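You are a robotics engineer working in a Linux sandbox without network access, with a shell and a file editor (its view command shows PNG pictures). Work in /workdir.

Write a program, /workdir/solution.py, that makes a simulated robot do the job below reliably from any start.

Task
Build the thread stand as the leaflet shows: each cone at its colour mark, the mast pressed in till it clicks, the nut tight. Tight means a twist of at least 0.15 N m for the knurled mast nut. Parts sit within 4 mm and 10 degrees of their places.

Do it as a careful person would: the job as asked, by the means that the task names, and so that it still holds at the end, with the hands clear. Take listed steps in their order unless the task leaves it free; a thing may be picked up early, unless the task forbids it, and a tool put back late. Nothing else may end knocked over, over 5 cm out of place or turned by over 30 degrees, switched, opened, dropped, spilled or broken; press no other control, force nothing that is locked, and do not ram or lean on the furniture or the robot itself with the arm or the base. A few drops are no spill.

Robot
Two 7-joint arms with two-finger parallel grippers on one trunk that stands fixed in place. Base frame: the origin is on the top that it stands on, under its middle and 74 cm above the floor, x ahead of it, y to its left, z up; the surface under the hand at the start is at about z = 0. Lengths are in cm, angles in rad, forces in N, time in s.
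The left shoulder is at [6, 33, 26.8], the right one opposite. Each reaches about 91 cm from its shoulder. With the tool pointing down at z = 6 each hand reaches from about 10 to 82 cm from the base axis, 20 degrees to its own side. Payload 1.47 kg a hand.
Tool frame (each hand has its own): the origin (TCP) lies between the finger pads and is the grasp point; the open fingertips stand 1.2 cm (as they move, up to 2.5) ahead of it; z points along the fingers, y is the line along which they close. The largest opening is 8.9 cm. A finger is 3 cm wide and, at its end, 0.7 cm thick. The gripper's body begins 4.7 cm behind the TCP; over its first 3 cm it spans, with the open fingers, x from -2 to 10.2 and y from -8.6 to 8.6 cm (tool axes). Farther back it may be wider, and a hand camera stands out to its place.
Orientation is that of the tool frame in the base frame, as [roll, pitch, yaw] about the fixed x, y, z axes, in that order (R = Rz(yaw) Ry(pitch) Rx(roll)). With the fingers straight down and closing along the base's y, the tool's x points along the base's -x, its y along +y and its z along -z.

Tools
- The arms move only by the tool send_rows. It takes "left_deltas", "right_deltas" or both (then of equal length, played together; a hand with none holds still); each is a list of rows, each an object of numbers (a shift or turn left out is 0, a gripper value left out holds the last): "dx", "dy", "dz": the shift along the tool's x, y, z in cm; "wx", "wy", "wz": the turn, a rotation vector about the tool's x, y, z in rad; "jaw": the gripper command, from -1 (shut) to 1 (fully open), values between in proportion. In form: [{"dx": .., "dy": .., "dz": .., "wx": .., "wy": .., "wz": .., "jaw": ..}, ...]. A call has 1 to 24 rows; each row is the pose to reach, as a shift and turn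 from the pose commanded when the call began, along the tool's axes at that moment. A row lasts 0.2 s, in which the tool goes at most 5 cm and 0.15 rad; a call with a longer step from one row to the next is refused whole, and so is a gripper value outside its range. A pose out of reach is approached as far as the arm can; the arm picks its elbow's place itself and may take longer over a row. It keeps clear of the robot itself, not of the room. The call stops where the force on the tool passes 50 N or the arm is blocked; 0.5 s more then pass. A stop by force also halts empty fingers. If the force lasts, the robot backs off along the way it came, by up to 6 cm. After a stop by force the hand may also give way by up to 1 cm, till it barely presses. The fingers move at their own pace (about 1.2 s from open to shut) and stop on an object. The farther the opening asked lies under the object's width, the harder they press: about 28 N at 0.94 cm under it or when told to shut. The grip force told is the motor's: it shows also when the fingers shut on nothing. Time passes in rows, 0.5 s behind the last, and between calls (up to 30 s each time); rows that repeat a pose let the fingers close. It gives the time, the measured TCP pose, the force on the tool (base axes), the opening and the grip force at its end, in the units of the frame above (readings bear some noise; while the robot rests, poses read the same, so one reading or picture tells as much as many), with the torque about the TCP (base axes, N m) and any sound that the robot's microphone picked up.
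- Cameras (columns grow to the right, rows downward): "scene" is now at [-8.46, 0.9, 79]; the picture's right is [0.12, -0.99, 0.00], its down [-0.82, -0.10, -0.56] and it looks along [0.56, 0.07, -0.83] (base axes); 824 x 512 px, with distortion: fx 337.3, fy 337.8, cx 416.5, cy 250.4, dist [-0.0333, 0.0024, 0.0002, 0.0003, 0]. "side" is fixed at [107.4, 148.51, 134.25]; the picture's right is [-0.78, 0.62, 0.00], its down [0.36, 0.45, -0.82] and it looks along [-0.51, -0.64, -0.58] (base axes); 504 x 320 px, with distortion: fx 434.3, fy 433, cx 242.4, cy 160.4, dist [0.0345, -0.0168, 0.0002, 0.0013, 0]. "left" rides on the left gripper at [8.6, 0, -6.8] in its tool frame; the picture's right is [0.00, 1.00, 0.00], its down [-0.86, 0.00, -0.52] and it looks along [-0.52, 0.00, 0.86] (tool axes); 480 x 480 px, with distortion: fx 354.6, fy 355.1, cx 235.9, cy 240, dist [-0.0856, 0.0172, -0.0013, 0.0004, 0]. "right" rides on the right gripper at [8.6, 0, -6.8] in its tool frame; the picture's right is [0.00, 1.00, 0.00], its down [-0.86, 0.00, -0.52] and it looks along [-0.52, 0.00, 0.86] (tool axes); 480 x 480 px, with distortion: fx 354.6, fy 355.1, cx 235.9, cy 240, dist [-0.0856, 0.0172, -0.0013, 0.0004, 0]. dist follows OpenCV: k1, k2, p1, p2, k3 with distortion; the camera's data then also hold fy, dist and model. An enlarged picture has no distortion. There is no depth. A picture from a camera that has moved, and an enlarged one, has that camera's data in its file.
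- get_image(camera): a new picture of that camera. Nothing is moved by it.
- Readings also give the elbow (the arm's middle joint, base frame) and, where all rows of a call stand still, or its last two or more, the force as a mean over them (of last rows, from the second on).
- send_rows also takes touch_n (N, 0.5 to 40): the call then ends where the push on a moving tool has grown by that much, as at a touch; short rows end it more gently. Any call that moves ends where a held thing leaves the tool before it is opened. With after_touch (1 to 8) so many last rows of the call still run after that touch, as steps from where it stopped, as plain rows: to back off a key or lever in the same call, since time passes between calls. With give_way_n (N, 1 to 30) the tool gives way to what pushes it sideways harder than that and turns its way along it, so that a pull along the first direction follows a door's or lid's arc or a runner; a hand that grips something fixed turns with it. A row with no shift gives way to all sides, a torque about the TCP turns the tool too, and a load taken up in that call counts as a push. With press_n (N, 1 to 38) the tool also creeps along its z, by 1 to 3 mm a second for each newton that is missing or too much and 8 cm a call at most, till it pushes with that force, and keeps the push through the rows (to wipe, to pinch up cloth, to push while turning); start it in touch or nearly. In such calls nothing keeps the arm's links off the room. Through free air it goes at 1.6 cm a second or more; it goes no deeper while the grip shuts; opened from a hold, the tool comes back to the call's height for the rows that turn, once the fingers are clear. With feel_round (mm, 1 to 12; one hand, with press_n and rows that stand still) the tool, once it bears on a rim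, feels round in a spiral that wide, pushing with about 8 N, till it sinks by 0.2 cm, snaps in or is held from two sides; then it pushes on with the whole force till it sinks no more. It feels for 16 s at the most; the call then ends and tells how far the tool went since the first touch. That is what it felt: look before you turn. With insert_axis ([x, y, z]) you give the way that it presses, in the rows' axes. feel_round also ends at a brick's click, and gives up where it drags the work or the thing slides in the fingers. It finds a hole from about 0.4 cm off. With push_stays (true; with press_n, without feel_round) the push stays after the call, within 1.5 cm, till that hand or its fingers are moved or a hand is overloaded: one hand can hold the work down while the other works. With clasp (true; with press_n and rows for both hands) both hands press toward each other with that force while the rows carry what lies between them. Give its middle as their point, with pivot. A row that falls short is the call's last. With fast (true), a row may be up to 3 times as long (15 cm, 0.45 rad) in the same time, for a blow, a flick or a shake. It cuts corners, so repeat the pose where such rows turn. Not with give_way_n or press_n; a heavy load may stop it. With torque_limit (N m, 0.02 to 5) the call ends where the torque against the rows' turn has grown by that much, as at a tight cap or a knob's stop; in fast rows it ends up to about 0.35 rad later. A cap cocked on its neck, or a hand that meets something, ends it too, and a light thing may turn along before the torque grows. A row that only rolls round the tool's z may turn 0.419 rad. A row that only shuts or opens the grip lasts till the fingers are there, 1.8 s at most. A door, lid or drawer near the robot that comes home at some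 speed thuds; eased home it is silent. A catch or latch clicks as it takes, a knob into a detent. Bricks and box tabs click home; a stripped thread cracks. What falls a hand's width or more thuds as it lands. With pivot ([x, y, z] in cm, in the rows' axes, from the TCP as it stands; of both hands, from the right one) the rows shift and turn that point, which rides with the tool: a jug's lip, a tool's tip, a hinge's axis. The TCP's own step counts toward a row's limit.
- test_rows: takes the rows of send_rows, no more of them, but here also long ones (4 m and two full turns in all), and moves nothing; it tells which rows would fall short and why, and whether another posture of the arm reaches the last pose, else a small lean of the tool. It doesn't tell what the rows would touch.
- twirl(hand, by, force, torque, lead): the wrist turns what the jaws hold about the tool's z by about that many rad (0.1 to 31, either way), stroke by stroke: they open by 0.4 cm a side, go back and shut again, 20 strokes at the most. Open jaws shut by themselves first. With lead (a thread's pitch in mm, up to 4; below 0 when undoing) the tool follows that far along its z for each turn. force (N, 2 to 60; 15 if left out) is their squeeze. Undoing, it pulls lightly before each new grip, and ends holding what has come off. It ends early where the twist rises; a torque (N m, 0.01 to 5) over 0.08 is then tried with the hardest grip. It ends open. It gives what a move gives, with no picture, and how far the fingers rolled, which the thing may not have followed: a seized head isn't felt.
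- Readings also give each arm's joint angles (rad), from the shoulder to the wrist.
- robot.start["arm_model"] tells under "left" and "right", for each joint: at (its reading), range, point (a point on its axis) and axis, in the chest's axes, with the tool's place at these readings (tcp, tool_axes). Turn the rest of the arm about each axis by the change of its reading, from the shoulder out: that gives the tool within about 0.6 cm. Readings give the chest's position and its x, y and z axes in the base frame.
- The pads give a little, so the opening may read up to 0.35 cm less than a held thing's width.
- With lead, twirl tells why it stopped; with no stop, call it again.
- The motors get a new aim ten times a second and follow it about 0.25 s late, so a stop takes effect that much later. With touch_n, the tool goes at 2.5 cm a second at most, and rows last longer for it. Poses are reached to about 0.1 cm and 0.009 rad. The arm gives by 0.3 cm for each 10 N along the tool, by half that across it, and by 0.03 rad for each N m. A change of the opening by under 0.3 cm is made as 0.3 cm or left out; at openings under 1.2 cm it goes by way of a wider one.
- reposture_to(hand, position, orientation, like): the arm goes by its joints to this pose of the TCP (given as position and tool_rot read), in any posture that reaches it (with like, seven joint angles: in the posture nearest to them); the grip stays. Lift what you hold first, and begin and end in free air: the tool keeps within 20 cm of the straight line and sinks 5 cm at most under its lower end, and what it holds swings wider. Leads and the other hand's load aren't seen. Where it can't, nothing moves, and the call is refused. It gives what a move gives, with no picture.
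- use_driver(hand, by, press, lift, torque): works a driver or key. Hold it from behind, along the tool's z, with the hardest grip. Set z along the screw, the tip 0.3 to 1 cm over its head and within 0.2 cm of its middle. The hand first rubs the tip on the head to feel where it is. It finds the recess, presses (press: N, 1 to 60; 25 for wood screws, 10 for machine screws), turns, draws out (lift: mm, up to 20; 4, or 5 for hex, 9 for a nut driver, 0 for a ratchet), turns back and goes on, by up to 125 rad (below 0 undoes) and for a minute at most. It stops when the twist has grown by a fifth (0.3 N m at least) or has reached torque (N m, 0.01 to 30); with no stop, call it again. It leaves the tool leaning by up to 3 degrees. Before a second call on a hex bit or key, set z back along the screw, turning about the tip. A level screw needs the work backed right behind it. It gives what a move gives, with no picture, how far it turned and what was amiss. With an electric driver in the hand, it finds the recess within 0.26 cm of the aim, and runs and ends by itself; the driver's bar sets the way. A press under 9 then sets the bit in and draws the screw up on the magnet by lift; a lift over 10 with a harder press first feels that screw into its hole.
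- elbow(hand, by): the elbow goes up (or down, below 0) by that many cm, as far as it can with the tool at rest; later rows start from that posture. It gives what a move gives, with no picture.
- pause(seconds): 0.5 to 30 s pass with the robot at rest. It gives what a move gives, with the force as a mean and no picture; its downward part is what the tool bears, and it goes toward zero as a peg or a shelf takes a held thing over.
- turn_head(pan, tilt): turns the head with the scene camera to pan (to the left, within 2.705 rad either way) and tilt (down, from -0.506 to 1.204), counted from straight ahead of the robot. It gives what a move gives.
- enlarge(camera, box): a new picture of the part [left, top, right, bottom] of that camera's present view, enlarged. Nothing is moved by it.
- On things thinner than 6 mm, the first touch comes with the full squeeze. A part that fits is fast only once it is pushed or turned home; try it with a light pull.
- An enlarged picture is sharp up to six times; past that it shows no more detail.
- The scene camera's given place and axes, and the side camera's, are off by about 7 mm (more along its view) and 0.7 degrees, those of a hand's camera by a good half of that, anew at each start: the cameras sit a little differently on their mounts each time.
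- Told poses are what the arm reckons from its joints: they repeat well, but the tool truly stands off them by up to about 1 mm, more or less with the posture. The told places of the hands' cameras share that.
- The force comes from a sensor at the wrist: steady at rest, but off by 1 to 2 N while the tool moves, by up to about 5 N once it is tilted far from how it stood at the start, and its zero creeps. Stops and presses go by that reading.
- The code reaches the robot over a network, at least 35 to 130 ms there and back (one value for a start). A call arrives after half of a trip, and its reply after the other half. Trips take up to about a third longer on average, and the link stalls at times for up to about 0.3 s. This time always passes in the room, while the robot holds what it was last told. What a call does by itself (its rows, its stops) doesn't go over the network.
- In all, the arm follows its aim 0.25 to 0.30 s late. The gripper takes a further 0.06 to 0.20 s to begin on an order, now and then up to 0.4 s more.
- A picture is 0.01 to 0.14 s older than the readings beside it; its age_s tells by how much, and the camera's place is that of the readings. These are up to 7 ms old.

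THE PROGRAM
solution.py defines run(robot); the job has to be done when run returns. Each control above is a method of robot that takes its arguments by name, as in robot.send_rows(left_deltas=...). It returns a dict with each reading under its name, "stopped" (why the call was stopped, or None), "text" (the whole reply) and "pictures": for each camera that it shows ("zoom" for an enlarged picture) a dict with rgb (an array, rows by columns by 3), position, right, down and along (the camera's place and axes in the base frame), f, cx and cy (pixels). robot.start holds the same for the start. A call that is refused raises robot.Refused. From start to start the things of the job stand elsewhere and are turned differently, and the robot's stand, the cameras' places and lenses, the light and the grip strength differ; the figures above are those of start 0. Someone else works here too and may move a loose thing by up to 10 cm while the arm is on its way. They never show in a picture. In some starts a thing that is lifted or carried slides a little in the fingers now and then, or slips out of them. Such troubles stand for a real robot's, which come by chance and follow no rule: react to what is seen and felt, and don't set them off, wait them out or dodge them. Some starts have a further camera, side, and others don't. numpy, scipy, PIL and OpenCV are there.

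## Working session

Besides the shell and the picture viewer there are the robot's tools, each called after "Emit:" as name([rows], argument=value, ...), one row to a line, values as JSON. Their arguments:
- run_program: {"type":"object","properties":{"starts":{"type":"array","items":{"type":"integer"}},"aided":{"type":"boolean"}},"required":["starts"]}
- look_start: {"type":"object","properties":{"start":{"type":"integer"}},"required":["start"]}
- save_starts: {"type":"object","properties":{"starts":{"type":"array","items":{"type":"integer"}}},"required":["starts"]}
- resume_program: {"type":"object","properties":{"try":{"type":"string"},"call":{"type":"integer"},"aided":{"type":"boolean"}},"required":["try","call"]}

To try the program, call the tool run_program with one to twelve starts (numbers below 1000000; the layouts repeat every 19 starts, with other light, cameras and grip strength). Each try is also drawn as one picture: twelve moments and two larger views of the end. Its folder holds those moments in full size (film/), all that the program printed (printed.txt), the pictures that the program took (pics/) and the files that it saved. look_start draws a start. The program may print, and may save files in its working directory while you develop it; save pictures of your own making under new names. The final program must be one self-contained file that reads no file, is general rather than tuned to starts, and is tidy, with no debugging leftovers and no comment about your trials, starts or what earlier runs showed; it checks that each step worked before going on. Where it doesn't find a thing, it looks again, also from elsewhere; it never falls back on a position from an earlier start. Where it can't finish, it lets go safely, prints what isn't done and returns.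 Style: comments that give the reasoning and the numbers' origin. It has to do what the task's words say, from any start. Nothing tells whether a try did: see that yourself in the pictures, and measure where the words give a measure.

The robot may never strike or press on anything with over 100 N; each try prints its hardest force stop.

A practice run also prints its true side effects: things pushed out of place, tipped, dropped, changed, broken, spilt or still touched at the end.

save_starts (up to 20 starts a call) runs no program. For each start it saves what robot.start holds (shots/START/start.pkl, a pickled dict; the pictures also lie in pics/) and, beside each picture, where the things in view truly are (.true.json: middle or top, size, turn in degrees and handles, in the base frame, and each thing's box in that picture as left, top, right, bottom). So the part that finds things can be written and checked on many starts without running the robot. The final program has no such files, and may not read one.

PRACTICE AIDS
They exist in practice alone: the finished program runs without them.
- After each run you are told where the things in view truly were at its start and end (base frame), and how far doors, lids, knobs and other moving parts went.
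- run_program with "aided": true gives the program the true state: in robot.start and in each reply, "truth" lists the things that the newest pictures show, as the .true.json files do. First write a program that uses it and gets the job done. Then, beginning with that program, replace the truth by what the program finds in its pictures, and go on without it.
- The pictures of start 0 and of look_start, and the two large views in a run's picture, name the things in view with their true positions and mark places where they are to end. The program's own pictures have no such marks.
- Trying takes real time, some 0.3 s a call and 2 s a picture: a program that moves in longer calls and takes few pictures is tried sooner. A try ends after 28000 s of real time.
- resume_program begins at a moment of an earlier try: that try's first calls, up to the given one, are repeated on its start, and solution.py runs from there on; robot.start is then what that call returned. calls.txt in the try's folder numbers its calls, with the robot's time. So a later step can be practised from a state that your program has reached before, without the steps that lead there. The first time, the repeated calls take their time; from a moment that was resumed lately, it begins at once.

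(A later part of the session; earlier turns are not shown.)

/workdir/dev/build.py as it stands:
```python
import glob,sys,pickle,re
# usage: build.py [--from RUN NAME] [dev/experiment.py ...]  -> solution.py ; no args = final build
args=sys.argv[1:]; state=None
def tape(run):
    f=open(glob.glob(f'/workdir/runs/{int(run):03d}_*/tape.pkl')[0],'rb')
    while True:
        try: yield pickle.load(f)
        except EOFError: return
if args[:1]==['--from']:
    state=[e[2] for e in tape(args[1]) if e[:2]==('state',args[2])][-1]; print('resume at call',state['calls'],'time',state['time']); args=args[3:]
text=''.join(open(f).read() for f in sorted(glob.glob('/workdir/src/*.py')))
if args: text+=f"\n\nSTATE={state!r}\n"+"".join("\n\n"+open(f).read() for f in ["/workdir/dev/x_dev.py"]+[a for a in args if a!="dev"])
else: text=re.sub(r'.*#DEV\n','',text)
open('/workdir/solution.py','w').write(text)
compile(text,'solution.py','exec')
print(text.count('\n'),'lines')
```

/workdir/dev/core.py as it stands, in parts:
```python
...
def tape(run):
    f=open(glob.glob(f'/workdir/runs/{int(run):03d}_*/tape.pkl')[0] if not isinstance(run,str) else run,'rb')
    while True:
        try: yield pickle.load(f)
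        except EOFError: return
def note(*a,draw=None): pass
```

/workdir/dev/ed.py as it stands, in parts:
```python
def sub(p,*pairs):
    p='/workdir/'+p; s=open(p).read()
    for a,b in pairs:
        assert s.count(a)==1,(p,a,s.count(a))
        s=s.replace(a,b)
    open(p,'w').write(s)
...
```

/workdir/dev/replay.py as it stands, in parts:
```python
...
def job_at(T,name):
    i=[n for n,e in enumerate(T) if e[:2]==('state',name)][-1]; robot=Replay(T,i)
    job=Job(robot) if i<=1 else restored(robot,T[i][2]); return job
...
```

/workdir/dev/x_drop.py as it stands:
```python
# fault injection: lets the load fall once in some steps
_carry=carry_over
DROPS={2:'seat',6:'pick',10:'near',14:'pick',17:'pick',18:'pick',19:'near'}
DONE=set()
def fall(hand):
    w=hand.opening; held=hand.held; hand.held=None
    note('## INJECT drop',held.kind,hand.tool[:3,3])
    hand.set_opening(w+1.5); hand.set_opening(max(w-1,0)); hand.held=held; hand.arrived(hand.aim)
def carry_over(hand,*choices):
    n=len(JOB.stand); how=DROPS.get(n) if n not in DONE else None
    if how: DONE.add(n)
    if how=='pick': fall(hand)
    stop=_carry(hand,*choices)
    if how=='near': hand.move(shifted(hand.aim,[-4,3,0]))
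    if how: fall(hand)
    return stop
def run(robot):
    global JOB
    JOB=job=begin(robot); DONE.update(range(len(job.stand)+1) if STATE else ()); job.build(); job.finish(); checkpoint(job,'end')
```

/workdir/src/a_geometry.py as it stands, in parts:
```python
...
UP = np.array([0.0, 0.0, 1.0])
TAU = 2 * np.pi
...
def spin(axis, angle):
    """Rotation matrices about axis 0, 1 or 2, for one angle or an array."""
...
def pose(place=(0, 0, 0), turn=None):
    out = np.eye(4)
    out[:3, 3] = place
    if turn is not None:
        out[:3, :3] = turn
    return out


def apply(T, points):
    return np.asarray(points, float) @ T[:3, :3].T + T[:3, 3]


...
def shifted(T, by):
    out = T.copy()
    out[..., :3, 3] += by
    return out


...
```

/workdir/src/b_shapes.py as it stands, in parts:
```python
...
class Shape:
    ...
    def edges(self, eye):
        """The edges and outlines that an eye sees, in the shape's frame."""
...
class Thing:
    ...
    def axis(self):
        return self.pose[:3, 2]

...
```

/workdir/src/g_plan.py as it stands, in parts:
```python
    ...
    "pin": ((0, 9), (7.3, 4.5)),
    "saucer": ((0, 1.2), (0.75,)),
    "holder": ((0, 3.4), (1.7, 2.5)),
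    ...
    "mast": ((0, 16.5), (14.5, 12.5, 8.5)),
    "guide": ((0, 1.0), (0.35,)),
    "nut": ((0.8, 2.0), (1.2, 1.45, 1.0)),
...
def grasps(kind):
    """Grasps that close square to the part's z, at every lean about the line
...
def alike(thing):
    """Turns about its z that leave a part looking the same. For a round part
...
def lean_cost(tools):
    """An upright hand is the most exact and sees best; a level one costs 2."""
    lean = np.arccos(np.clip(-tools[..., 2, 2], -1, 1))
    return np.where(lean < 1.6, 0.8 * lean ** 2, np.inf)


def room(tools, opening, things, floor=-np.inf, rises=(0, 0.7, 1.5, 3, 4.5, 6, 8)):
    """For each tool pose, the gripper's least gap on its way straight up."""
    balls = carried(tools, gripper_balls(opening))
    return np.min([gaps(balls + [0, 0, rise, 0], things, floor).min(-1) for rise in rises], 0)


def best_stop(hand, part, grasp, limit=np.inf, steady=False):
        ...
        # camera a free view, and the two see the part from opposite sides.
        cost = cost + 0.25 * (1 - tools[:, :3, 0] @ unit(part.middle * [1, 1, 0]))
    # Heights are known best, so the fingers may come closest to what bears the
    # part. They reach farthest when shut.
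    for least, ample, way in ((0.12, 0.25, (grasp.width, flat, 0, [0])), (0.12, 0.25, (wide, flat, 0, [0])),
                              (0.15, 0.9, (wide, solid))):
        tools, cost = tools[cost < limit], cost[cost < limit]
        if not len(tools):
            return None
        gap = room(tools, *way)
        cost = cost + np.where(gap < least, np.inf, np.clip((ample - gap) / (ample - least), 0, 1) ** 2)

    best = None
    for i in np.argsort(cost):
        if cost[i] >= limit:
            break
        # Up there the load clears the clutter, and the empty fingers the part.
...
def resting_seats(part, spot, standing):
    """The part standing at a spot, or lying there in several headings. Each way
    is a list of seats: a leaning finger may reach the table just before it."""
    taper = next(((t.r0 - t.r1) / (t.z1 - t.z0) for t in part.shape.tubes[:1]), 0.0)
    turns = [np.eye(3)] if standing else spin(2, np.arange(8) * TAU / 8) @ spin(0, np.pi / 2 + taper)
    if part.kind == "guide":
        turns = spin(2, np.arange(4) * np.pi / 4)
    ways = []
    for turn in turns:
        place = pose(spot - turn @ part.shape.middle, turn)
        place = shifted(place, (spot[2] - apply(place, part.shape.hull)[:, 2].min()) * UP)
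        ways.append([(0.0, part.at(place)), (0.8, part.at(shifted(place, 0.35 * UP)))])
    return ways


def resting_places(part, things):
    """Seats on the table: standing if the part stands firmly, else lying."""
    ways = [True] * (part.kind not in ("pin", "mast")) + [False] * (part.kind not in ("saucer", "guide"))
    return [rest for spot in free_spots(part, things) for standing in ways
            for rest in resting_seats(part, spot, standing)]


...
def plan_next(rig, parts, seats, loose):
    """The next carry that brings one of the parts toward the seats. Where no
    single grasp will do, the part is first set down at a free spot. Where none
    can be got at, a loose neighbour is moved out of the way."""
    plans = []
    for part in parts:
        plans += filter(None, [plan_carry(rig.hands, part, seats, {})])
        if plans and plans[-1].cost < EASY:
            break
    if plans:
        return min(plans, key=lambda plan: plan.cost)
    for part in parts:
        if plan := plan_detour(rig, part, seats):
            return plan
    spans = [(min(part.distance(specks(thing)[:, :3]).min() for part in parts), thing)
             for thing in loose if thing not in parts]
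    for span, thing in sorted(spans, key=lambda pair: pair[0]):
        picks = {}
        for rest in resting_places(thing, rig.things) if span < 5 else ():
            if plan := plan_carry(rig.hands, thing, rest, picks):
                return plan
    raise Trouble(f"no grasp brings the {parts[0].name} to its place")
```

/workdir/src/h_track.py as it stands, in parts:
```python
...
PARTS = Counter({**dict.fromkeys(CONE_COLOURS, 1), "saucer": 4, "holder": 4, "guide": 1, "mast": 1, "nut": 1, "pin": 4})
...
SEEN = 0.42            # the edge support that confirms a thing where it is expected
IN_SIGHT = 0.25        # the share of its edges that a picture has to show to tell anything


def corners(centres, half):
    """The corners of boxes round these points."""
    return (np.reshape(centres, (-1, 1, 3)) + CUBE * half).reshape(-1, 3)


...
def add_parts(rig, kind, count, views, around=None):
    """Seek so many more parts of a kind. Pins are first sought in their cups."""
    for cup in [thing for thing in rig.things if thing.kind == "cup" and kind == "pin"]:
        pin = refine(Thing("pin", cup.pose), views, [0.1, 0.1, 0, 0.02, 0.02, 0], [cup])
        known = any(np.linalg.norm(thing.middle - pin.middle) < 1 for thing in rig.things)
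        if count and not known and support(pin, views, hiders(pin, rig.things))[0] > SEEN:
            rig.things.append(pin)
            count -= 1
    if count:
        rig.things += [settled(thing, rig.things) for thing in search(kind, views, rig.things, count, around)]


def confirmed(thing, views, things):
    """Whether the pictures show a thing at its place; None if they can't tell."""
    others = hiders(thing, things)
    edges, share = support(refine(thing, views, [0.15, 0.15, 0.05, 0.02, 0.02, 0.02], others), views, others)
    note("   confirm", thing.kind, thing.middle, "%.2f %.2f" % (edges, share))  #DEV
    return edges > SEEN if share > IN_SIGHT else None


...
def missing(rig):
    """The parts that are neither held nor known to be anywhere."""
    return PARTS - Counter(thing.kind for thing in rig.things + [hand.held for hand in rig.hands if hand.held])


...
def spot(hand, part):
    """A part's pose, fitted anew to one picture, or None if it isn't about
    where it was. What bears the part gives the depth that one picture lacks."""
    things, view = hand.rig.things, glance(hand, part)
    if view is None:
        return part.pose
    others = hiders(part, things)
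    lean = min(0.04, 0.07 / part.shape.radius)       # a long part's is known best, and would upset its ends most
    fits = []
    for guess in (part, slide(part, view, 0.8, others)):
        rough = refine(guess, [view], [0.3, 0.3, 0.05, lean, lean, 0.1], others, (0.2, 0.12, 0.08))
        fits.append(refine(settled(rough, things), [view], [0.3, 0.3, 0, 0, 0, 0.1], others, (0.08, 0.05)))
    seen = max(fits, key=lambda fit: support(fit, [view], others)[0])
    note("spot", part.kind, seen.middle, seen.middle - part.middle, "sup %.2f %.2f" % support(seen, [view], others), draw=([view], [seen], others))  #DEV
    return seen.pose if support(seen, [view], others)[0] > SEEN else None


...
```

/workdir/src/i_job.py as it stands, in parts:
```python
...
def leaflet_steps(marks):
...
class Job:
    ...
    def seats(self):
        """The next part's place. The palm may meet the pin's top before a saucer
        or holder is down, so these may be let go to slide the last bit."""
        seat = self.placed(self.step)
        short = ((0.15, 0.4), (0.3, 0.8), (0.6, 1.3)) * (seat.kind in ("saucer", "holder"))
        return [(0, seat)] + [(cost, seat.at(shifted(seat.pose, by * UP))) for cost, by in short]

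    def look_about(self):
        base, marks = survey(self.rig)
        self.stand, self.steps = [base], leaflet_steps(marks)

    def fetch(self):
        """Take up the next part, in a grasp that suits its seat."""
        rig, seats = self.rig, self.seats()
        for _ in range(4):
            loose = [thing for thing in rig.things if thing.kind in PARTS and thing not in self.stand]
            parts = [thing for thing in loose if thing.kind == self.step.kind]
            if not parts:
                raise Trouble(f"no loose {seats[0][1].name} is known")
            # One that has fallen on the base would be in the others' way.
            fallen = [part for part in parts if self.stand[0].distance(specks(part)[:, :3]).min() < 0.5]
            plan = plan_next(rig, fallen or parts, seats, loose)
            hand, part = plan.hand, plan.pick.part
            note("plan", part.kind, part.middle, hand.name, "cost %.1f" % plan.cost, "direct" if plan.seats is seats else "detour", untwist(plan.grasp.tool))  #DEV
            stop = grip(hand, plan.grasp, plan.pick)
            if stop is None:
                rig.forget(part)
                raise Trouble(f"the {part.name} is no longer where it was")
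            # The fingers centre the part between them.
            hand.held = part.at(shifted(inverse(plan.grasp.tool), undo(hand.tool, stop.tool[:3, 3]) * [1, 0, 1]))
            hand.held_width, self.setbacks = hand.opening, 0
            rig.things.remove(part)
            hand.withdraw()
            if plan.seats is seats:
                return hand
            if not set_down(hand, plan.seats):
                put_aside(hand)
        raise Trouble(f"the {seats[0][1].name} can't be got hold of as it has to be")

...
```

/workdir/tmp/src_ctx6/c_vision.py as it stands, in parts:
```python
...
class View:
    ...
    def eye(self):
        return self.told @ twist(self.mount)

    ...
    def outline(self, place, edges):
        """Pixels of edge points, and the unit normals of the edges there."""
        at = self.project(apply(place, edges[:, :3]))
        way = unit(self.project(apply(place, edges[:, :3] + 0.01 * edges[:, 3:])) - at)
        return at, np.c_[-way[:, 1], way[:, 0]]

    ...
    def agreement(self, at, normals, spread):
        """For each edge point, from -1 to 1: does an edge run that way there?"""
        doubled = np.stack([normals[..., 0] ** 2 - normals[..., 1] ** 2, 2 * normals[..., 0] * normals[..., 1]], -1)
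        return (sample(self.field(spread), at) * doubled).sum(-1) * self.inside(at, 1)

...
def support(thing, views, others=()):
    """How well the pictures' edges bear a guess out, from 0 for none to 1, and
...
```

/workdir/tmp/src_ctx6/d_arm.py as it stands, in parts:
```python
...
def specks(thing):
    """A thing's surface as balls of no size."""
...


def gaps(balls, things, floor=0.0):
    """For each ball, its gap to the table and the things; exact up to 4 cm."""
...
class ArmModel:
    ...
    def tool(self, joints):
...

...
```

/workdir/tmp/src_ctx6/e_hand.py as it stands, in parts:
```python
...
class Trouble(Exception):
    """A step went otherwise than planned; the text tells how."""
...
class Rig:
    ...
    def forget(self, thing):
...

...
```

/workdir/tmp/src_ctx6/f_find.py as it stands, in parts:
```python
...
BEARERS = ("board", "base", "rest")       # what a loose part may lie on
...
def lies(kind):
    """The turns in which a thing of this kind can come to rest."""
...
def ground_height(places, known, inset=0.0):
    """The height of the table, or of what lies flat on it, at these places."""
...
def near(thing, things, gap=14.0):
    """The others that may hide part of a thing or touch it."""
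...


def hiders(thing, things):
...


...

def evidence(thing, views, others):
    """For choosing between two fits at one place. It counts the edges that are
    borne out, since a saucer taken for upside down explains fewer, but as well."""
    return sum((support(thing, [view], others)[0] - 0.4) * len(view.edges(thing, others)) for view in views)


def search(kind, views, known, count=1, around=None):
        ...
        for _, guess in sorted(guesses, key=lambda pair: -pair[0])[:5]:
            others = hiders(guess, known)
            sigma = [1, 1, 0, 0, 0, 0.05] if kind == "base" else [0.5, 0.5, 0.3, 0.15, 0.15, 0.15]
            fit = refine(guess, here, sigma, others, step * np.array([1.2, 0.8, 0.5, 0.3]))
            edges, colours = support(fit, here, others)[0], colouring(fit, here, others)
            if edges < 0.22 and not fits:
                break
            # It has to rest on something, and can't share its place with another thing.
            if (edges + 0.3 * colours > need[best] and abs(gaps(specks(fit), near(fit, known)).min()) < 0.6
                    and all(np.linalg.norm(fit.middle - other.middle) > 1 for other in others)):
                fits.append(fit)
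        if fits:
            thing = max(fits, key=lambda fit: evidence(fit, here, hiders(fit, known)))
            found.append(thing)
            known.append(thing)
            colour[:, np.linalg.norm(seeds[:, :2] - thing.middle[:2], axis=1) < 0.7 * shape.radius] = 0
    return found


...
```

```bash
cd /workdir && python3 - <<'E'
exec(open('dev/ed.py').read())
sub('src/f_find.py',
("""def evidence(thing, views, others):""","""def own_support(thing, views, known):
    \"\"\"The edge support that isn't owed to known things. A thin shape can fit
    well between two edges of something else.\"\"\"
    values = [[0.0]]
    for view in views:
        at, normals = view.outline(thing.pose, view.edges(thing, hiders(thing, known)))
        scale, own = view.scale(thing.middle), np.ones(len(at), bool)
        for other in near(thing, known, 3):
            theirs, across = view.outline(other.pose, view.edges(other))
            apart = (at[:, None] - theirs) / scale
            own &= ~((abs((apart * across).sum(2)) < 0.15) & (np.linalg.norm(apart, axis=2) < 0.7)
                     & (abs(normals @ across.T) > 0.95)).any(1)
        if len(at):
            values.append(own * view.agreement(at, normals, 0.03 * scale))
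    return np.concatenate(values).mean()


def evidence(thing, views, others):"""),
("""            if (edges + 0.3 * colours > need[best] and abs(gaps(specks(fit), near(fit, known)).min()) < 0.6
                    and all(np.linalg.norm(fit.middle - other.middle) > 1 for other in others)):
""","""            if edges + 0.3 * colours > need[best]: note("     fit", kind, fit.middle, "%.2f %.2f own %.2f gap %.2f" % (edges, colours, own_support(fit, here, known), gaps(specks(fit), near(fit, known)).min()))  #DEV
            if (edges + 0.3 * colours > need[best] and abs(gaps(specks(fit), near(fit, known)).min()) < 0.6
                    and all(np.linalg.norm(fit.middle - other.middle) > 1 for other in others)
                    and own_support(fit, here, known) > 0.3):
"""))
sub('src/h_track.py',
("""IN_SIGHT = 0.25 ""","""FAINT = 0.17           # a loose pin mirrors what is round it and may reach only 0.25; an empty cup gives 0.05
IN_SIGHT = 0.25 """),
("support(pin, views, hiders(pin, rig.things))[0] > SEEN:","support(pin, views, hiders(pin, rig.things))[0] > FAINT:"),
("    return edges > SEEN if share > IN_SIGHT else None","    return edges > (FAINT if thing.kind == \"pin\" else SEEN) if share > IN_SIGHT else None"),
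("    return seen.pose if support(seen, [view], others)[0] > SEEN else None","    return seen.pose if support(seen, [view], others)[0] > (FAINT if part.kind == \"pin\" else SEEN) else None"))
E
OMP_NUM_THREADS=1 timeout 570 python3 dev/replay.py 23 0l1 4r1 2>&1 | grep -v "^   #\|confirm" | cut -c1-200; ls dev
```

```text
== 0l1
     fit base [54.03 -1.46  1.6 ] 0.90 0.79 own 0.90 gap 0.00
     fit base [54.02 -1.46  1.6 ] 0.90 0.79 own 0.90 gap 0.00
     fit base [54.02 -1.46  1.6 ] 0.90 0.79 own 0.90 gap 0.00
calibrated left 5 [-5.36 -0.26 -2.3  -2.33  0.12 -3.99] [53.78 -0.76  1.9 ] (0.9640889801503651, 1.0) [0.96, 0.92, 0.92, 0.93, 0.92] [n1]
   aim reset [1.06 0.75 1.14] [2.69 5.53 1.86]
calibrated right 5 [ 1.73  3.57 -7.72  1.8   1.96  4.1 ] [53.84 -0.79  1.9 ] (0.9767844978417283, 1.0) [0.97, 0.93, 0.96, 0.94, 0.93] [n2]
   aim reset [ 0.57 -1.27  1.1 ] [ 1.59 -2.    0.4 ]
     fit red [39.2  27.85  5.36] 0.80 0.82 own 0.79 gap 0.05
     fit yellow [40.61  7.46  1.97] 0.50 0.78 own 0.35 gap -0.26
     fit yellow [40.45  6.94  2.62] 0.54 0.83 own 0.46 gap -0.02
     fit yellow [40.13  7.13  1.93] 0.55 0.77 own 0.46 gap 0.00
     fit yellow [40.21  7.05  2.67] 0.49 0.79 own 0.40 gap -0.08
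     fit teal [45.16 35.42  5.37] 0.82 0.97 own 0.82 gap 0.05
     fit pink [47.99 26.65  5.36] 0.74 0.90 own 0.73 gap 0.05
     fit saucer [ 63.04 -26.39   1.84] 0.85 0.95 own 0.80 gap 0.02
     fit saucer [ 63.03 -26.39   1.87] 0.81 0.92 own 0.76 gap 0.03
     fit saucer [ 63.02 -26.42   2.01] 0.84 0.99 own 0.79 gap -0.02
     fit saucer [ 63.01 -26.38   2.16] 0.81 0.98 own 0.77 gap -0.15
     fit saucer [ 63.03 -26.38   2.05] 0.84 0.96 own 0.80 gap -0.14
     fit saucer [ 44.73 -34.34   1.85] 0.87 1.00 own 0.87 gap 0.04
     fit saucer [ 44.72 -34.33   1.87] 0.81 0.84 own 0.81 gap 0.05
     fit saucer [ 44.68 -34.23   2.19] 0.82 1.00 own 0.82 gap -0.25
     fit saucer [ 44.64 -34.27   2.27] 0.83 0.99 own 0.83 gap -0.14
     fit saucer [ 44.74 -34.24   2.14] 0.80 1.00 own 0.80 gap -0.33
     fit saucer [ 62.82 -48.33   1.88] 0.85 0.99 own 0.85 gap 0.08
     fit saucer [ 62.98 -48.41   1.8 ] 0.82 0.94 own 0.81 gap -0.09
     fit saucer [ 62.68 -48.25   2.4 ] 0.77 0.98 own 0.75 gap 0.11
     fit saucer [ 62.58 -48.28   2.05] 0.77 0.97 own 0.77 gap -0.59
     fit saucer [ 62.8  -48.35   1.98] 0.86 1.00 own 0.86 gap 0.08
     fit saucer [ 51.24 -49.84   1.86] 0.89 0.96 own 0.88 gap 0.00
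     fit saucer [ 51.25 -49.84   1.87] 0.83 0.95 own 0.83 gap 0.00
     fit saucer [ 51.21 -49.8    1.81] 0.84 0.96 own 0.83 gap -0.32
     fit saucer [ 51.24 -49.84   1.86] 0.89 0.96 own 0.88 gap 0.00
     fit saucer [ 51.24 -49.81   1.9 ] 0.84 0.95 own 0.84 gap -0.02
     fit holder [ 55.63 -30.81   2.97] 0.91 0.95 own 0.91 gap 0.06
     fit holder [ 55.51 -30.78   2.74] 0.60 0.97 own 0.60 gap -0.26
     fit holder [ 54.4  -26.14   2.97] 0.91 0.97 own 0.87 gap 0.06
     fit holder [ 54.31 -26.17   2.73] 0.60 0.97 own 0.60 gap -0.28
     fit holder [ 31.27 -29.53   1.11] 0.71 0.91 own 0.69 gap 0.08
     fit holder [ 31.46 -29.54   1.21] 0.50 0.91 own 0.48 gap -0.21
     fit holder [ 31.28 -29.54   1.12] 0.71 0.91 own 0.69 gap 0.07
     fit holder [ 31.49 -29.56   1.18] 0.47 0.91 own 0.45 gap -0.00
     fit holder [ 31.28 -29.54   1.11] 0.71 0.90 own 0.69 gap 0.08
     fit holder [ 30.71 -49.42   1.1 ] 0.80 0.83 own 0.80 gap 0.07
     fit holder [ 30.7  -49.42   1.08] 0.68 0.81 own 0.67 gap -0.21
     fit holder [ 30.89 -49.41   1.04] 0.52 0.81 own 0.52 gap -0.19
     fit holder [ 30.91 -49.53   1.05] 0.58 0.82 own 0.58 gap -0.36
     fit holder [ 30.71 -49.41   1.1 ] 0.80 0.82 own 0.80 gap 0.06
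     fit guide [61.17 27.79  2.91] 0.65 0.61 own 0.56 gap 0.23
     fit guide [61.26 27.8   2.69] 0.70 0.62 own 0.53 gap 0.10
     fit guide [61.2  27.77  2.86] 0.66 0.64 own 0.53 gap 0.15
     fit guide [61.17 27.8   2.97] 0.78 0.63 own 0.70 gap 0.03
     fit mast [55.46 27.28  2.91] 0.71 1.00 own 0.71 gap -0.03
     fit mast [55.24 27.22  3.13] 0.48 1.00 own 0.48 gap -0.20
     fit mast [55.46 27.28  2.91] 0.71 1.00 own 0.71 gap -0.03
     fit mast [55.79 25.07  2.92] 0.51 1.00 own 0.50 gap -0.02
     fit nut [49.11 15.88  2.15] 0.75 1.00 own 0.75 gap -0.05
     fit nut [49.03 15.92  2.27] 0.59 0.96 own 0.59 gap 0.04
     fit nut [49.39 15.88  2.36] 0.57 1.00 own 0.57 gap -0.01
     fit nut [49.35 15.51  2.25] 0.56 1.00 own 0.56 gap -0.20
     fit nut [49.39 16.18  2.12] 0.46 0.98 own 0.45 gap -0.31
survey scene [-4.09 -5.01  5.91 -6.59 -3.6   5.84] missing Counter() [n3]
== 4r1
follow stand 0.91 [-0.01  0.05  0.    0.   -0.    0.  ] [n4]
     fit pin [57.75 25.7   1.64] 0.55 0.55 own 0.27 gap -0.15
     fit pin [57.78 24.83  1.63] 0.50 0.87 own 0.08 gap -0.18
restock {'pin': 1} hints [] traces [array([62.31, 21.92,  2.78])]
   aim reset [46.88  1.5  12.19] [-125.09    6.34  508.88]
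   aim reset [-55.35  20.68   0.6 ] [-2.1   0.25 -3.01]
   aim reset [20.49 55.14 -0.4 ] [0.12 2.25 3.19]
  looked round [62.31 21.92  2.78] still missing {} [n5]
build.py
bundle.py
cal.pkl
cal4.npy
core.py
ed.py
lg.sh
lib0.py
m1.py
m2.py
m3.py
m4.py
m5.py
m6.py
m7.py
meas.py
mont.py
n.py
replay.py
t_arm.py
t_base.py
t_cal.py
t_cal2.py
t_carve.py
t_cups.py
t_find.py
t_fing.py
t_leaf.py
t_plan.py
t_plan2.py
t_ref.py
x_common.py
x_dev.py
x_drop.py
x_e1.py
x_e2.py
x_e20.py
x_e21.py
x_e3.py
x_survey.py
```

```bash
cd /workdir && python3 - <<'E'
exec(open('dev/ed.py').read())
sub('src/h_track.py',
("""FAINT = 0.17           # a loose pin mirrors what is round it and may reach only 0.25; an empty cup gives 0.05
""",""),
("""def corners(centres, half):""","""def enough(thing):
    \"\"\"The edge support that confirms a loose part. A standing pin mirrors the
    felt and may reach only 0.25, while an empty cup stays under 0.1.\"\"\"
    return 0.17 if thing.kind == "pin" and abs(thing.axis[2]) > 0.9 else SEEN


def corners(centres, half):"""),
("hiders(pin, rig.things))[0] > FAINT:","hiders(pin, rig.things))[0] > enough(pin):"),
("(FAINT if thing.kind == \"pin\" else SEEN)","enough(thing)"),
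("(FAINT if part.kind == \"pin\" else SEEN)","enough(seen)"))
sub('src/f_find.py',("own_support(fit, here, known) > 0.3)","own_support(fit, here, known) > 0.33)"),
("""            if edges + 0.3 * colours > need[best]: note("     fit", kind, fit.middle, "%.2f %.2f own %.2f gap %.2f" % (edges, colours, own_support(fit, here, known), gaps(specks(fit), near(fit, known)).min()))  #DEV
""","""            if edges + 0.3 * colours > 0.55: note("   #  fit", kind, fit.middle, "%.2f %.2f own %.2f gap %.2f" % (edges, colours, own_support(fit, here, known), gaps(specks(fit), near(fit, known)).min()))  #DEV
"""))
sub('src/g_plan.py',
("""    turns = [np.eye(3)] if standing else spin(2, np.arange(8) * TAU / 8) @ spin(0, np.pi / 2 + taper)
""","""    # Let go at a slant under 82 degrees, a saucer falls open side up. That
    # serves to turn one over, since no single grasp makes half a turn.
    slant = 1.15 if part.kind == "saucer" else np.pi / 2 + taper
    turns = [np.eye(3)] if standing else spin(2, np.arange(8) * TAU / 8) @ spin(0, slant)
"""),
("""[False] * (part.kind not in ("saucer", "guide"))""","""[False] * (part.kind != "guide")"""),
("""    raise Trouble(f"no grasp brings the {parts[0].name} to its place")""","""    return None"""),
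("""    can be got at, a loose neighbour is moved out of the way.\"\"\"""","""    can be got at, a loose neighbour is moved out of the way; else None.\"\"\""""))
sub('src/i_job.py',
("""            hand, part = plan.hand, plan.pick.part
""","""            if plan is None:
                # They may have been misjudged, so they are to be sought anew.
                for part in fallen or parts:
                    rig.forget(part)
                raise Trouble(f"no grasp brings the {parts[0].name} to its place")
            hand, part = plan.hand, plan.pick.part
"""),
("""        self.stand, self.steps = [base], leaflet_steps(marks)
""","""        self.stand, self.steps = [base], leaflet_steps(marks)
        if missing(self.rig):
            raise Trouble("not every part has been found yet")
"""))
E
cat > dev/t_drop.py <<'E'
import sys
kinds=sys.argv[1:]; sys.argv=['x']
exec(open('/workdir/dev/replay.py').read().split("if __name__")[0])
LOGF=open('/dev/null','w'); rng=np.random.default_rng(3)
T=[e if e[0]=='state' or isinstance(e[2],str) else (e[0],e[1],dict(e[2],pictures={})) for e in tape(22)]
CK={'pin':'2f1','saucer':'6f1','holder':'10f1','yellow':'14f1','mast':'17f1','guide':'18f1','nut':'19f1'}
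for kind in kinds:
  for k in range(8):
    job=job_at(T,CK[kind]); rig=job.rig
    part=[t for t in rig.things if t.kind==kind and t not in job.stand][0]; rig.things.remove(part)
    L=lies(kind)
    for _ in range(200):
        turn=spin(2,rng.uniform(0,TAU))@(L[1] if kind=='saucer' else L[rng.integers(len(L))] if kind!='guide' else L[0])
        c=np.array([rng.uniform(32,62),rng.uniform(-45,45),0]); p=part.at(pose(c-turn@part.shape.middle,turn)); pts=specks(p)[:,:3]
        g=ground_height(pts,rig.things)
        p=p.at(shifted(p.pose,(g-pts[:,2]).max()*UP))
        if np.ptp(g)<.1 and gaps(specks(p),[t for t in rig.things if t.kind not in BEARERS],-np.inf).min()>.2: break
    rig.things.append(p); t0=time.time(); seats=job.seats()
    plan=plan_next(rig,[p],seats,[t for t in rig.things if t.kind in PARTS and t not in job.stand])
    print(kind,p.middle,'axis',p.axis,'->',plan and (plan.pick.part.kind,plan.hand.name,'%.1f'%plan.cost,'direct' if plan.seats is seats else 'detour %s'%plan.seats[0][1].axis),'%.0fs'%(time.time()-t0),flush=True)
E
(OMP_NUM_THREADS=1 timeout 560 python3 dev/t_drop.py saucer guide nut > tmp/a.txt 2>&1 &) ; OMP_NUM_THREADS=1 timeout 560 python3 dev/t_drop.py pin mast holder yellow; sleep 5; cat tmp/a.txt
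```

```text
pin [56.04  7.39  0.5 ] axis [ 0.8 -0.6  0. ] -> ('pin', 'left', '4.4', 'direct') 1s
pin [44.92  7.81  0.5 ] axis [-0.73 -0.69  0.  ] -> ('pin', 'left', '4.8', 'direct') 1s
pin [46.14 24.59  1.7 ] axis [-0.97  0.25  0.  ] -> ('pin', 'left', '5.0', 'direct') 1s
pin [ 59.94 -26.35   1.7 ] axis [-0.04 -1.    0.  ] -> ('saucer', 'right', '2.2', 'detour [0. 0. 1.]') 10s
pin [54.25 19.99  0.5 ] axis [-1.   0.1  0. ] -> None 10s
pin [56.9  14.19  0.5 ] axis [0.83 0.56 0.  ] -> ('pin', 'left', '4.3', 'direct') 2s
pin [44.86 23.28  1.7 ] axis [-0.99 -0.1   0.  ] -> ('pin', 'left', '5.1', 'direct') 2s
pin [60.93 11.13  0.5 ] axis [-0.72  0.7   0.  ] -> ('pin', 'left', '4.7', 'direct') 1s
mast [ 43.08 -37.36   2.1 ] axis [ 1.  -0.1  0. ] -> ('mast', 'right', '3.5', 'direct') 3s
mast [52.09 15.22  0.5 ] axis [-0.89  0.46  0.  ] -> ('mast', 'left', '4.0', 'direct') 1s
mast [ 48.64 -27.17   2.1 ] axis [-0.37 -0.93  0.  ] -> ('mast', 'right', '2.8', 'direct') 1s
mast [59.64  5.66  0.5 ] axis [ 1.   -0.06  0.  ] -> ('mast', 'left', '4.0', 'direct') 1s
mast [ 39.32 -31.76   2.1 ] axis [-0.01  1.    0.  ] -> ('mast', 'left', '4.1', 'direct') 2s
mast [ 47.49 -30.6    1.7 ] axis [-0.13  0.99  0.  ] -> ('mast', 'right', '4.3', 'direct') 1s
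mast [52.08 10.35  0.5 ] axis [-0.57  0.82  0.  ] -> ('mast', 'left', '4.1', 'direct') 1s
mast [46.61 14.4   0.5 ] axis [-0.93  0.37  0.  ] -> ('mast', 'left', '4.0', 'direct') 2s
holder [ 48.87 -19.79   2.9 ] axis [0. 0. 1.] -> ('holder', 'right', '0.8', 'direct') 1s
holder [ 48.28 -29.88   2.25] axis [-0.99  0.08 -0.08] -> ('holder', 'left', '3.6', 'direct') 5s
holder [ 58.78 -26.98   2.6 ] axis [ 0.98 -0.1   0.15] -> ('holder', 'right', '2.6', 'direct') 6s
holder [ 52.07 -13.22   1.05] axis [-0.81  0.58 -0.08] -> ('holder', 'right', '2.6', 'detour [ 0.   -0.99 -0.1 ]') 8s
holder [49.32 17.76  1.4 ] axis [-0.79 -0.59  0.15] -> ('holder', 'left', '2.2', 'direct') 3s
holder [ 48.83 -27.87   2.25] axis [ 1.   -0.01 -0.08] -> ('holder', 'right', '3.7', 'direct') 5s
holder [ 41.8  -32.77   2.25] axis [-0.88  0.47 -0.08] -> ('holder', 'left', '3.7', 'direct') 6s
holder [47.3  29.64  2.6 ] axis [-0.72 -0.68  0.15] -> ('holder', 'left', '2.2', 'direct') 3s
yellow [54.02  4.11  1.87] axis [-0.23  0.97 -0.08] -> ('yellow', 'left', '2.1', 'direct') 2s
yellow [ 58.42 -24.17   3.07] axis [-0.36 -0.93 -0.08] -> ('yellow', 'right', '2.3', 'direct') 2s
yellow [ 56.19 -31.19   5.3 ] axis [-0.  0. -1.] -> ('yellow', 'left', '2.2', 'detour [ 0.   -1.   -0.09]') 19s
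yellow [ 39.38 -24.98   3.92] axis [ 0.74 -0.65  0.15] -> ('yellow', 'right', '1.6', 'direct') 1s
yellow [53.92  8.32  1.87] axis [-0.96  0.28 -0.08] -> ('yellow', 'right', '2.1', 'direct') 2s
yellow [39.28  9.42  1.87] axis [-0.89  0.46 -0.08] -> ('yellow', 'right', '2.2', 'direct') 1s
yellow [ 41.06 -34.3    3.92] axis [0.18 0.97 0.15] -> ('yellow', 'right', '1.7', 'direct') 2s
yellow [55.63 15.17  1.87] axis [ 0.93 -0.35 -0.08] -> ('yellow', 'left', '2.2', 'direct') 1s
saucer [56.9  14.19  0.6 ] axis [ 0. -0. -1.] -> None 3s
saucer [ 58.35 -35.79   1.8 ] axis [-0. -0. -1.] -> ('saucer', 'right', '2.3', 'detour [0. 0. 1.]') 4s
saucer [40.26  5.56  0.6 ] axis [-0. -0. -1.] -> ('yellow', 'left', '2.0', 'detour [0. 0. 1.]') 5s
saucer [ 50.39 -27.3    1.8 ] axis [ 0.  0. -1.] -> ('holder', 'right', '0.8', 'detour [0. 0. 1.]') 5s
saucer [ 57.76 -33.59   1.8 ] axis [ 0. -0. -1.] -> ('saucer', 'right', '2.3', 'detour [0. 0. 1.]') 6s
saucer [ 53.24 -25.77   1.8 ] axis [-0. -0. -1.] -> ('holder', 'right', '0.7', 'detour [0. 0. 1.]') 5s
saucer [43.05  8.07  0.6 ] axis [-0.  0. -1.] -> ('yellow', 'left', '2.1', 'detour [0. 0. 1.]') 4s
saucer [52.07  2.07  0.6 ] axis [-0.  0. -1.] -> None 4s
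guide [43.41 36.85  1.7 ] axis [0. 0. 1.] -> None 0s
guide [41.54 10.68  0.5 ] axis [0. 0. 1.] -> None 0s
guide [ 51.79 -30.47   1.7 ] axis [0. 0. 1.] -> None 0s
guide [46.55 28.85  1.7 ] axis [0. 0. 1.] -> ('nut', 'left', '1.1', 'detour [0. 0. 1.]') 1s
guide [50.29  5.49  0.5 ] axis [0. 0. 1.] -> None 0s
guide [60.77  1.82  0.5 ] axis [0. 0. 1.] -> None 0s
guide [52.33 11.55  0.5 ] axis [0. 0. 1.] -> None 0s
guide [59.12 18.09  0.5 ] axis [0. 0. 1.] -> None 0s
nut [ 35.7  -23.17   2.48] axis [-0.78 -0.62  0.  ] -> ('nut', 'right', '2.8', 'detour [ 0. -1.  0.]') 12s
nut [ 53.93 -18.37   2.48] axis [-0.13 -0.99  0.  ] -> ('nut', 'right', '2.5', 'direct') 1s
nut [ 60.75 -37.38   2.48] axis [0.19 0.98 0.  ] -> ('nut', 'right', '3.0', 'direct') 3s
nut [54.78 -0.39  1.21] axis [0.65 0.31 0.7 ] -> ('nut', 'left', '1.4', 'direct') 1s
nut [ 54.81 -38.71   2.48] axis [ 0.65 -0.76  0.  ] -> ('nut', 'right', '2.5', 'direct') 1s
nut [ 49.62 -26.54   2.41] axis [0.59 0.4  0.7 ] -> ('nut', 'right', '1.4', 'direct') 1s
nut [59.13  0.56  1.28] axis [-0.82 -0.57  0.  ] -> ('nut', 'left', '3.1', 'direct') 4s
nut [ 58.51 -33.91   2.48] axis [ 0.47 -0.88  0.  ] -> ('nut', 'right', '2.6', 'direct') 1s
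```

```bash
cd /workdir && sed -i 's/"guide": ((0, 1.0), (0.35,)),/"guide": ((0, 1.0), (0.35, 0.55)),/' src/g_plan.py && cat > tmp/t3.py <<'E'
import sys
sys.argv=['x']
exec(open('/workdir/dev/replay.py').read().split("if __name__")[0])
G=grasps('saucer')
def leanof(g): return np.degrees(np.arctan2(g.tool[0,2],-g.tool[2,2]))
p=Thing('saucer',pose((45,0,1.2),spin(0,np.pi)))
print('pick',sorted({(round(leanof(g)),round(g.cost,1)) for g in G if min(room(p.pose@g.tool,g.width,[],0,[0]),room(p.pose@g.tool,g.width+.8,[],0,[0]))>.12}))
for sl in (1.0,1.15,1.3):
    turn=spin(0,sl); pl=pose((45,0,0),turn); pl=shifted(pl,-apply(pl,p.shape.hull)[:,2].min()*UP); s=p.at(pl)
    print(sl,sorted({round(leanof(g)) for g in G for tools in [s.pose@alike(s)@g.tool] if ((room(tools,g.width+.8,[],0,[0])>.12)&np.isfinite(lean_cost(tools))).any()}))
E
OMP_NUM_THREADS=1 python3 tmp/t3.py;  OMP_NUM_THREADS=1 timeout 560 python3 dev/t_drop.py guide
```

```text
pick []
1.0 [-135, -120, -105, -90, -75, -60, -45, -30, -15, 0, 15, 30, 45, 60, 75, 90, 105]
1.15 [-150, -135, -120, -105, -90, -75, -60, -45, -30, -15, 0, 15, 30, 45, 60, 75, 90, 105]
1.3 [-150, -135, -120, -105, -90, -75, -60, -45, -30, 0, 15, 30, 45, 60, 75, 90, 105, 120]
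guide [32.91 18.63  0.5 ] axis [0. 0. 1.] -> ('guide', 'right', '2.5', 'direct') 0s
guide [34.73 14.45  0.5 ] axis [0. 0. 1.] -> ('guide', 'right', '2.2', 'direct') 0s
guide [ 50.39 -27.3    1.7 ] axis [0. 0. 1.] -> ('guide', 'right', '2.3', 'direct') 0s
guide [43.41 36.85  1.7 ] axis [0. 0. 1.] -> ('guide', 'left', '2.3', 'direct') 0s
guide [41.54 10.68  0.5 ] axis [0. 0. 1.] -> ('guide', 'right', '2.2', 'direct') 0s
guide [ 51.79 -30.47   1.7 ] axis [0. 0. 1.] -> ('guide', 'right', '2.3', 'direct') 0s
guide [46.55 28.85  1.7 ] axis [0. 0. 1.] -> ('guide', 'left', '2.1', 'direct') 0s
guide [50.29  5.49  0.5 ] axis [0. 0. 1.] -> ('guide', 'right', '2.3', 'direct') 0s
```

```bash
cd /workdir && sed -i 's/"saucer": ((0, 1.2), (0.75,)),/"saucer": ((0, 1.2), (0.75, 0.4)),/' src/g_plan.py && OMP_NUM_THREADS=1 python3 tmp/t3.py;  OMP_NUM_THREADS=1 timeout 560 python3 dev/t_drop.py saucer
```

```text
pick [(-180, 1.3), (-180, 1.4), (-180, 2.0), (-180, 2.1), (-165, 2.0), (-165, 2.1), (-150, 2.0), (105, 1.3), (150, 2.0), (165, 2.0), (165, 2.1)]
1.0 [-135, -120, -105, -90, -75, -60, -45, -30, -15, 0, 15, 30, 45, 60, 75, 90, 105]
1.15 [-150, -135, -120, -105, -90, -75, -60, -45, -30, -15, 0, 15, 30, 45, 60, 75, 90, 105]
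1.3 [-150, -135, -120, -105, -90, -75, -60, -45, -30, 0, 15, 30, 45, 60, 75, 90, 105, 120]
saucer [56.9  14.19  0.6 ] axis [ 0. -0. -1.] -> None 8s
saucer [ 58.35 -35.79   1.8 ] axis [-0. -0. -1.] -> ('saucer', 'right', '5.9', 'detour [ 0.91 -0.    0.41]') 3s
saucer [40.26  5.56  0.6 ] axis [-0. -0. -1.] -> ('saucer', 'left', '4.8', 'detour [ 0.   -0.91  0.41]') 5s
saucer [ 50.39 -27.3    1.8 ] axis [ 0.  0. -1.] -> ('holder', 'right', '0.8', 'detour [0. 0. 1.]') 6s
saucer [ 57.76 -33.59   1.8 ] axis [ 0. -0. -1.] -> ('saucer', 'left', '7.8', 'detour [ 0.   -0.91  0.41]') 5s
saucer [ 53.24 -25.77   1.8 ] axis [-0. -0. -1.] -> ('saucer', 'right', '5.2', 'detour [ 0.91 -0.    0.41]') 3s
saucer [43.05  8.07  0.6 ] axis [-0.  0. -1.] -> ('saucer', 'left', '7.2', 'detour [ 0.   -0.91  0.41]') 5s
saucer [52.07  2.07  0.6 ] axis [-0.  0. -1.] -> ('saucer', 'left', '4.8', 'detour [ 0.   -0.91  0.41]') 5s
```

```bash
cd /workdir && sed -i "s/^DROPS=.*/DROPS={2:'near',4:'pick',6:'pick',10:'near',14:'pick',17:'pick',18:'pick',19:'near'}/" dev/x_drop.py && python3 dev/build.py dev dev/x_drop.py
```

```text
2325 lines
```

Emit:
run_program(starts=[43])

```text
start 43: the program ran to its end; ended at 1173 s after 584 calls; force stops 0; side effects: none; picture: runs/024_start43/film.png
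truly, at the start (base frame, cm): thread stand base middle [46.9, 2.3, 1.8], turned -20.0 degrees; spool pin middle [37.7, -37.6, 5.7], turned 85.0 degrees; white cone saucer middle [61.1, -38.4, 1.8], turned -58.0 degrees; black cone holder middle [31.8, -26.8, 1.1], turned -118.0 degrees; red thread cone middle [38.0, 37.3, 5.3], turned 90.0 degrees; spool pin middle [38.3, -31.3, 5.7], turned 85.0 degrees; white cone saucer middle [62.0, -29.2, 1.8], turned -77.0 degrees; black cone holder middle [55.1, -19.1, 2.9], turned -136.0 degrees; yellow thread cone middle [38.6, 15.4, 1.8], turned -20.0 degrees; spool pin middle [38.8, -24.9, 5.7], turned 85.0 degrees; white cone saucer middle [44.1, -33.7, 1.8], turned 148.0 degrees; black cone holder middle [46.8, -40.4, 2.9], turned -108.0 degrees; teal thread cone middle [45.0, 43.9, 5.3], turned 90.0 degrees; spool pin middle [39.4, -18.5, 5.7], turned 85.0 degrees; white cone saucer middle [47.6, -20.5, 1.8], turned 127.0 degrees; black cone holder middle [51.7, -31.4, 2.9], turned -55.0 degrees
truly, at the end (base frame, cm): thread stand base middle [46.9, 2.3, 1.8], turned -20.0 degrees; spool pin middle [36.7, 6.5, 5.3], turned 145.0 degrees; white cone saucer middle [61.1, -38.4, 1.8], turned -58.0 degrees; black cone holder middle [31.8, -26.8, 1.1], turned -118.0 degrees; red thread cone middle [38.0, 37.3, 5.3], turned 90.0 degrees; spool pin middle [38.6, 7.4, 6.6], turned 149.0 degrees; white cone saucer middle [62.0, -29.2, 1.8], turned -77.0 degrees; black cone holder middle [55.1, -19.1, 2.9], turned -136.0 degrees; yellow thread cone middle [38.6, 15.4, 1.8], turned -20.0 degrees; spool pin middle [42.6, 4.3, 5.3], turned 130.0 degrees; white cone saucer middle [44.1, -33.7, 1.8], turned 148.0 degrees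; black cone holder middle [46.8, -40.4, 2.9], turned -108.0 degrees; teal thread cone middle [45.0, 43.9, 5.3], turned 90.0 degrees; spool pin middle [51.4, 1.1, 5.3], turned 100.0 degrees; white cone saucer middle [47.6, -20.5, 1.8], turned 127.0 degrees; black cone holder middle [51.7, -31.4, 2.9], turned -55.0 degrees
Trouble: the pin slipped out of the right hand.
Trouble: no loose pin is known.
Trouble: no grasp brings the pin to its place.
Trouble: no grasp brings the pin to its place.
Trouble: no grasp brings the pin to its place.
Trouble: no grasp brings the pin to its place.
Trouble: no loose pin is known.
Trouble: no grasp brings the pin to its place.
Not done: pin, saucer, saucer, saucer, saucer, holder, holder, holder, holder, red cone, yellow cone, teal cone, pink cone, mast, guide, nut, the mast's click, tightening the nut.
```

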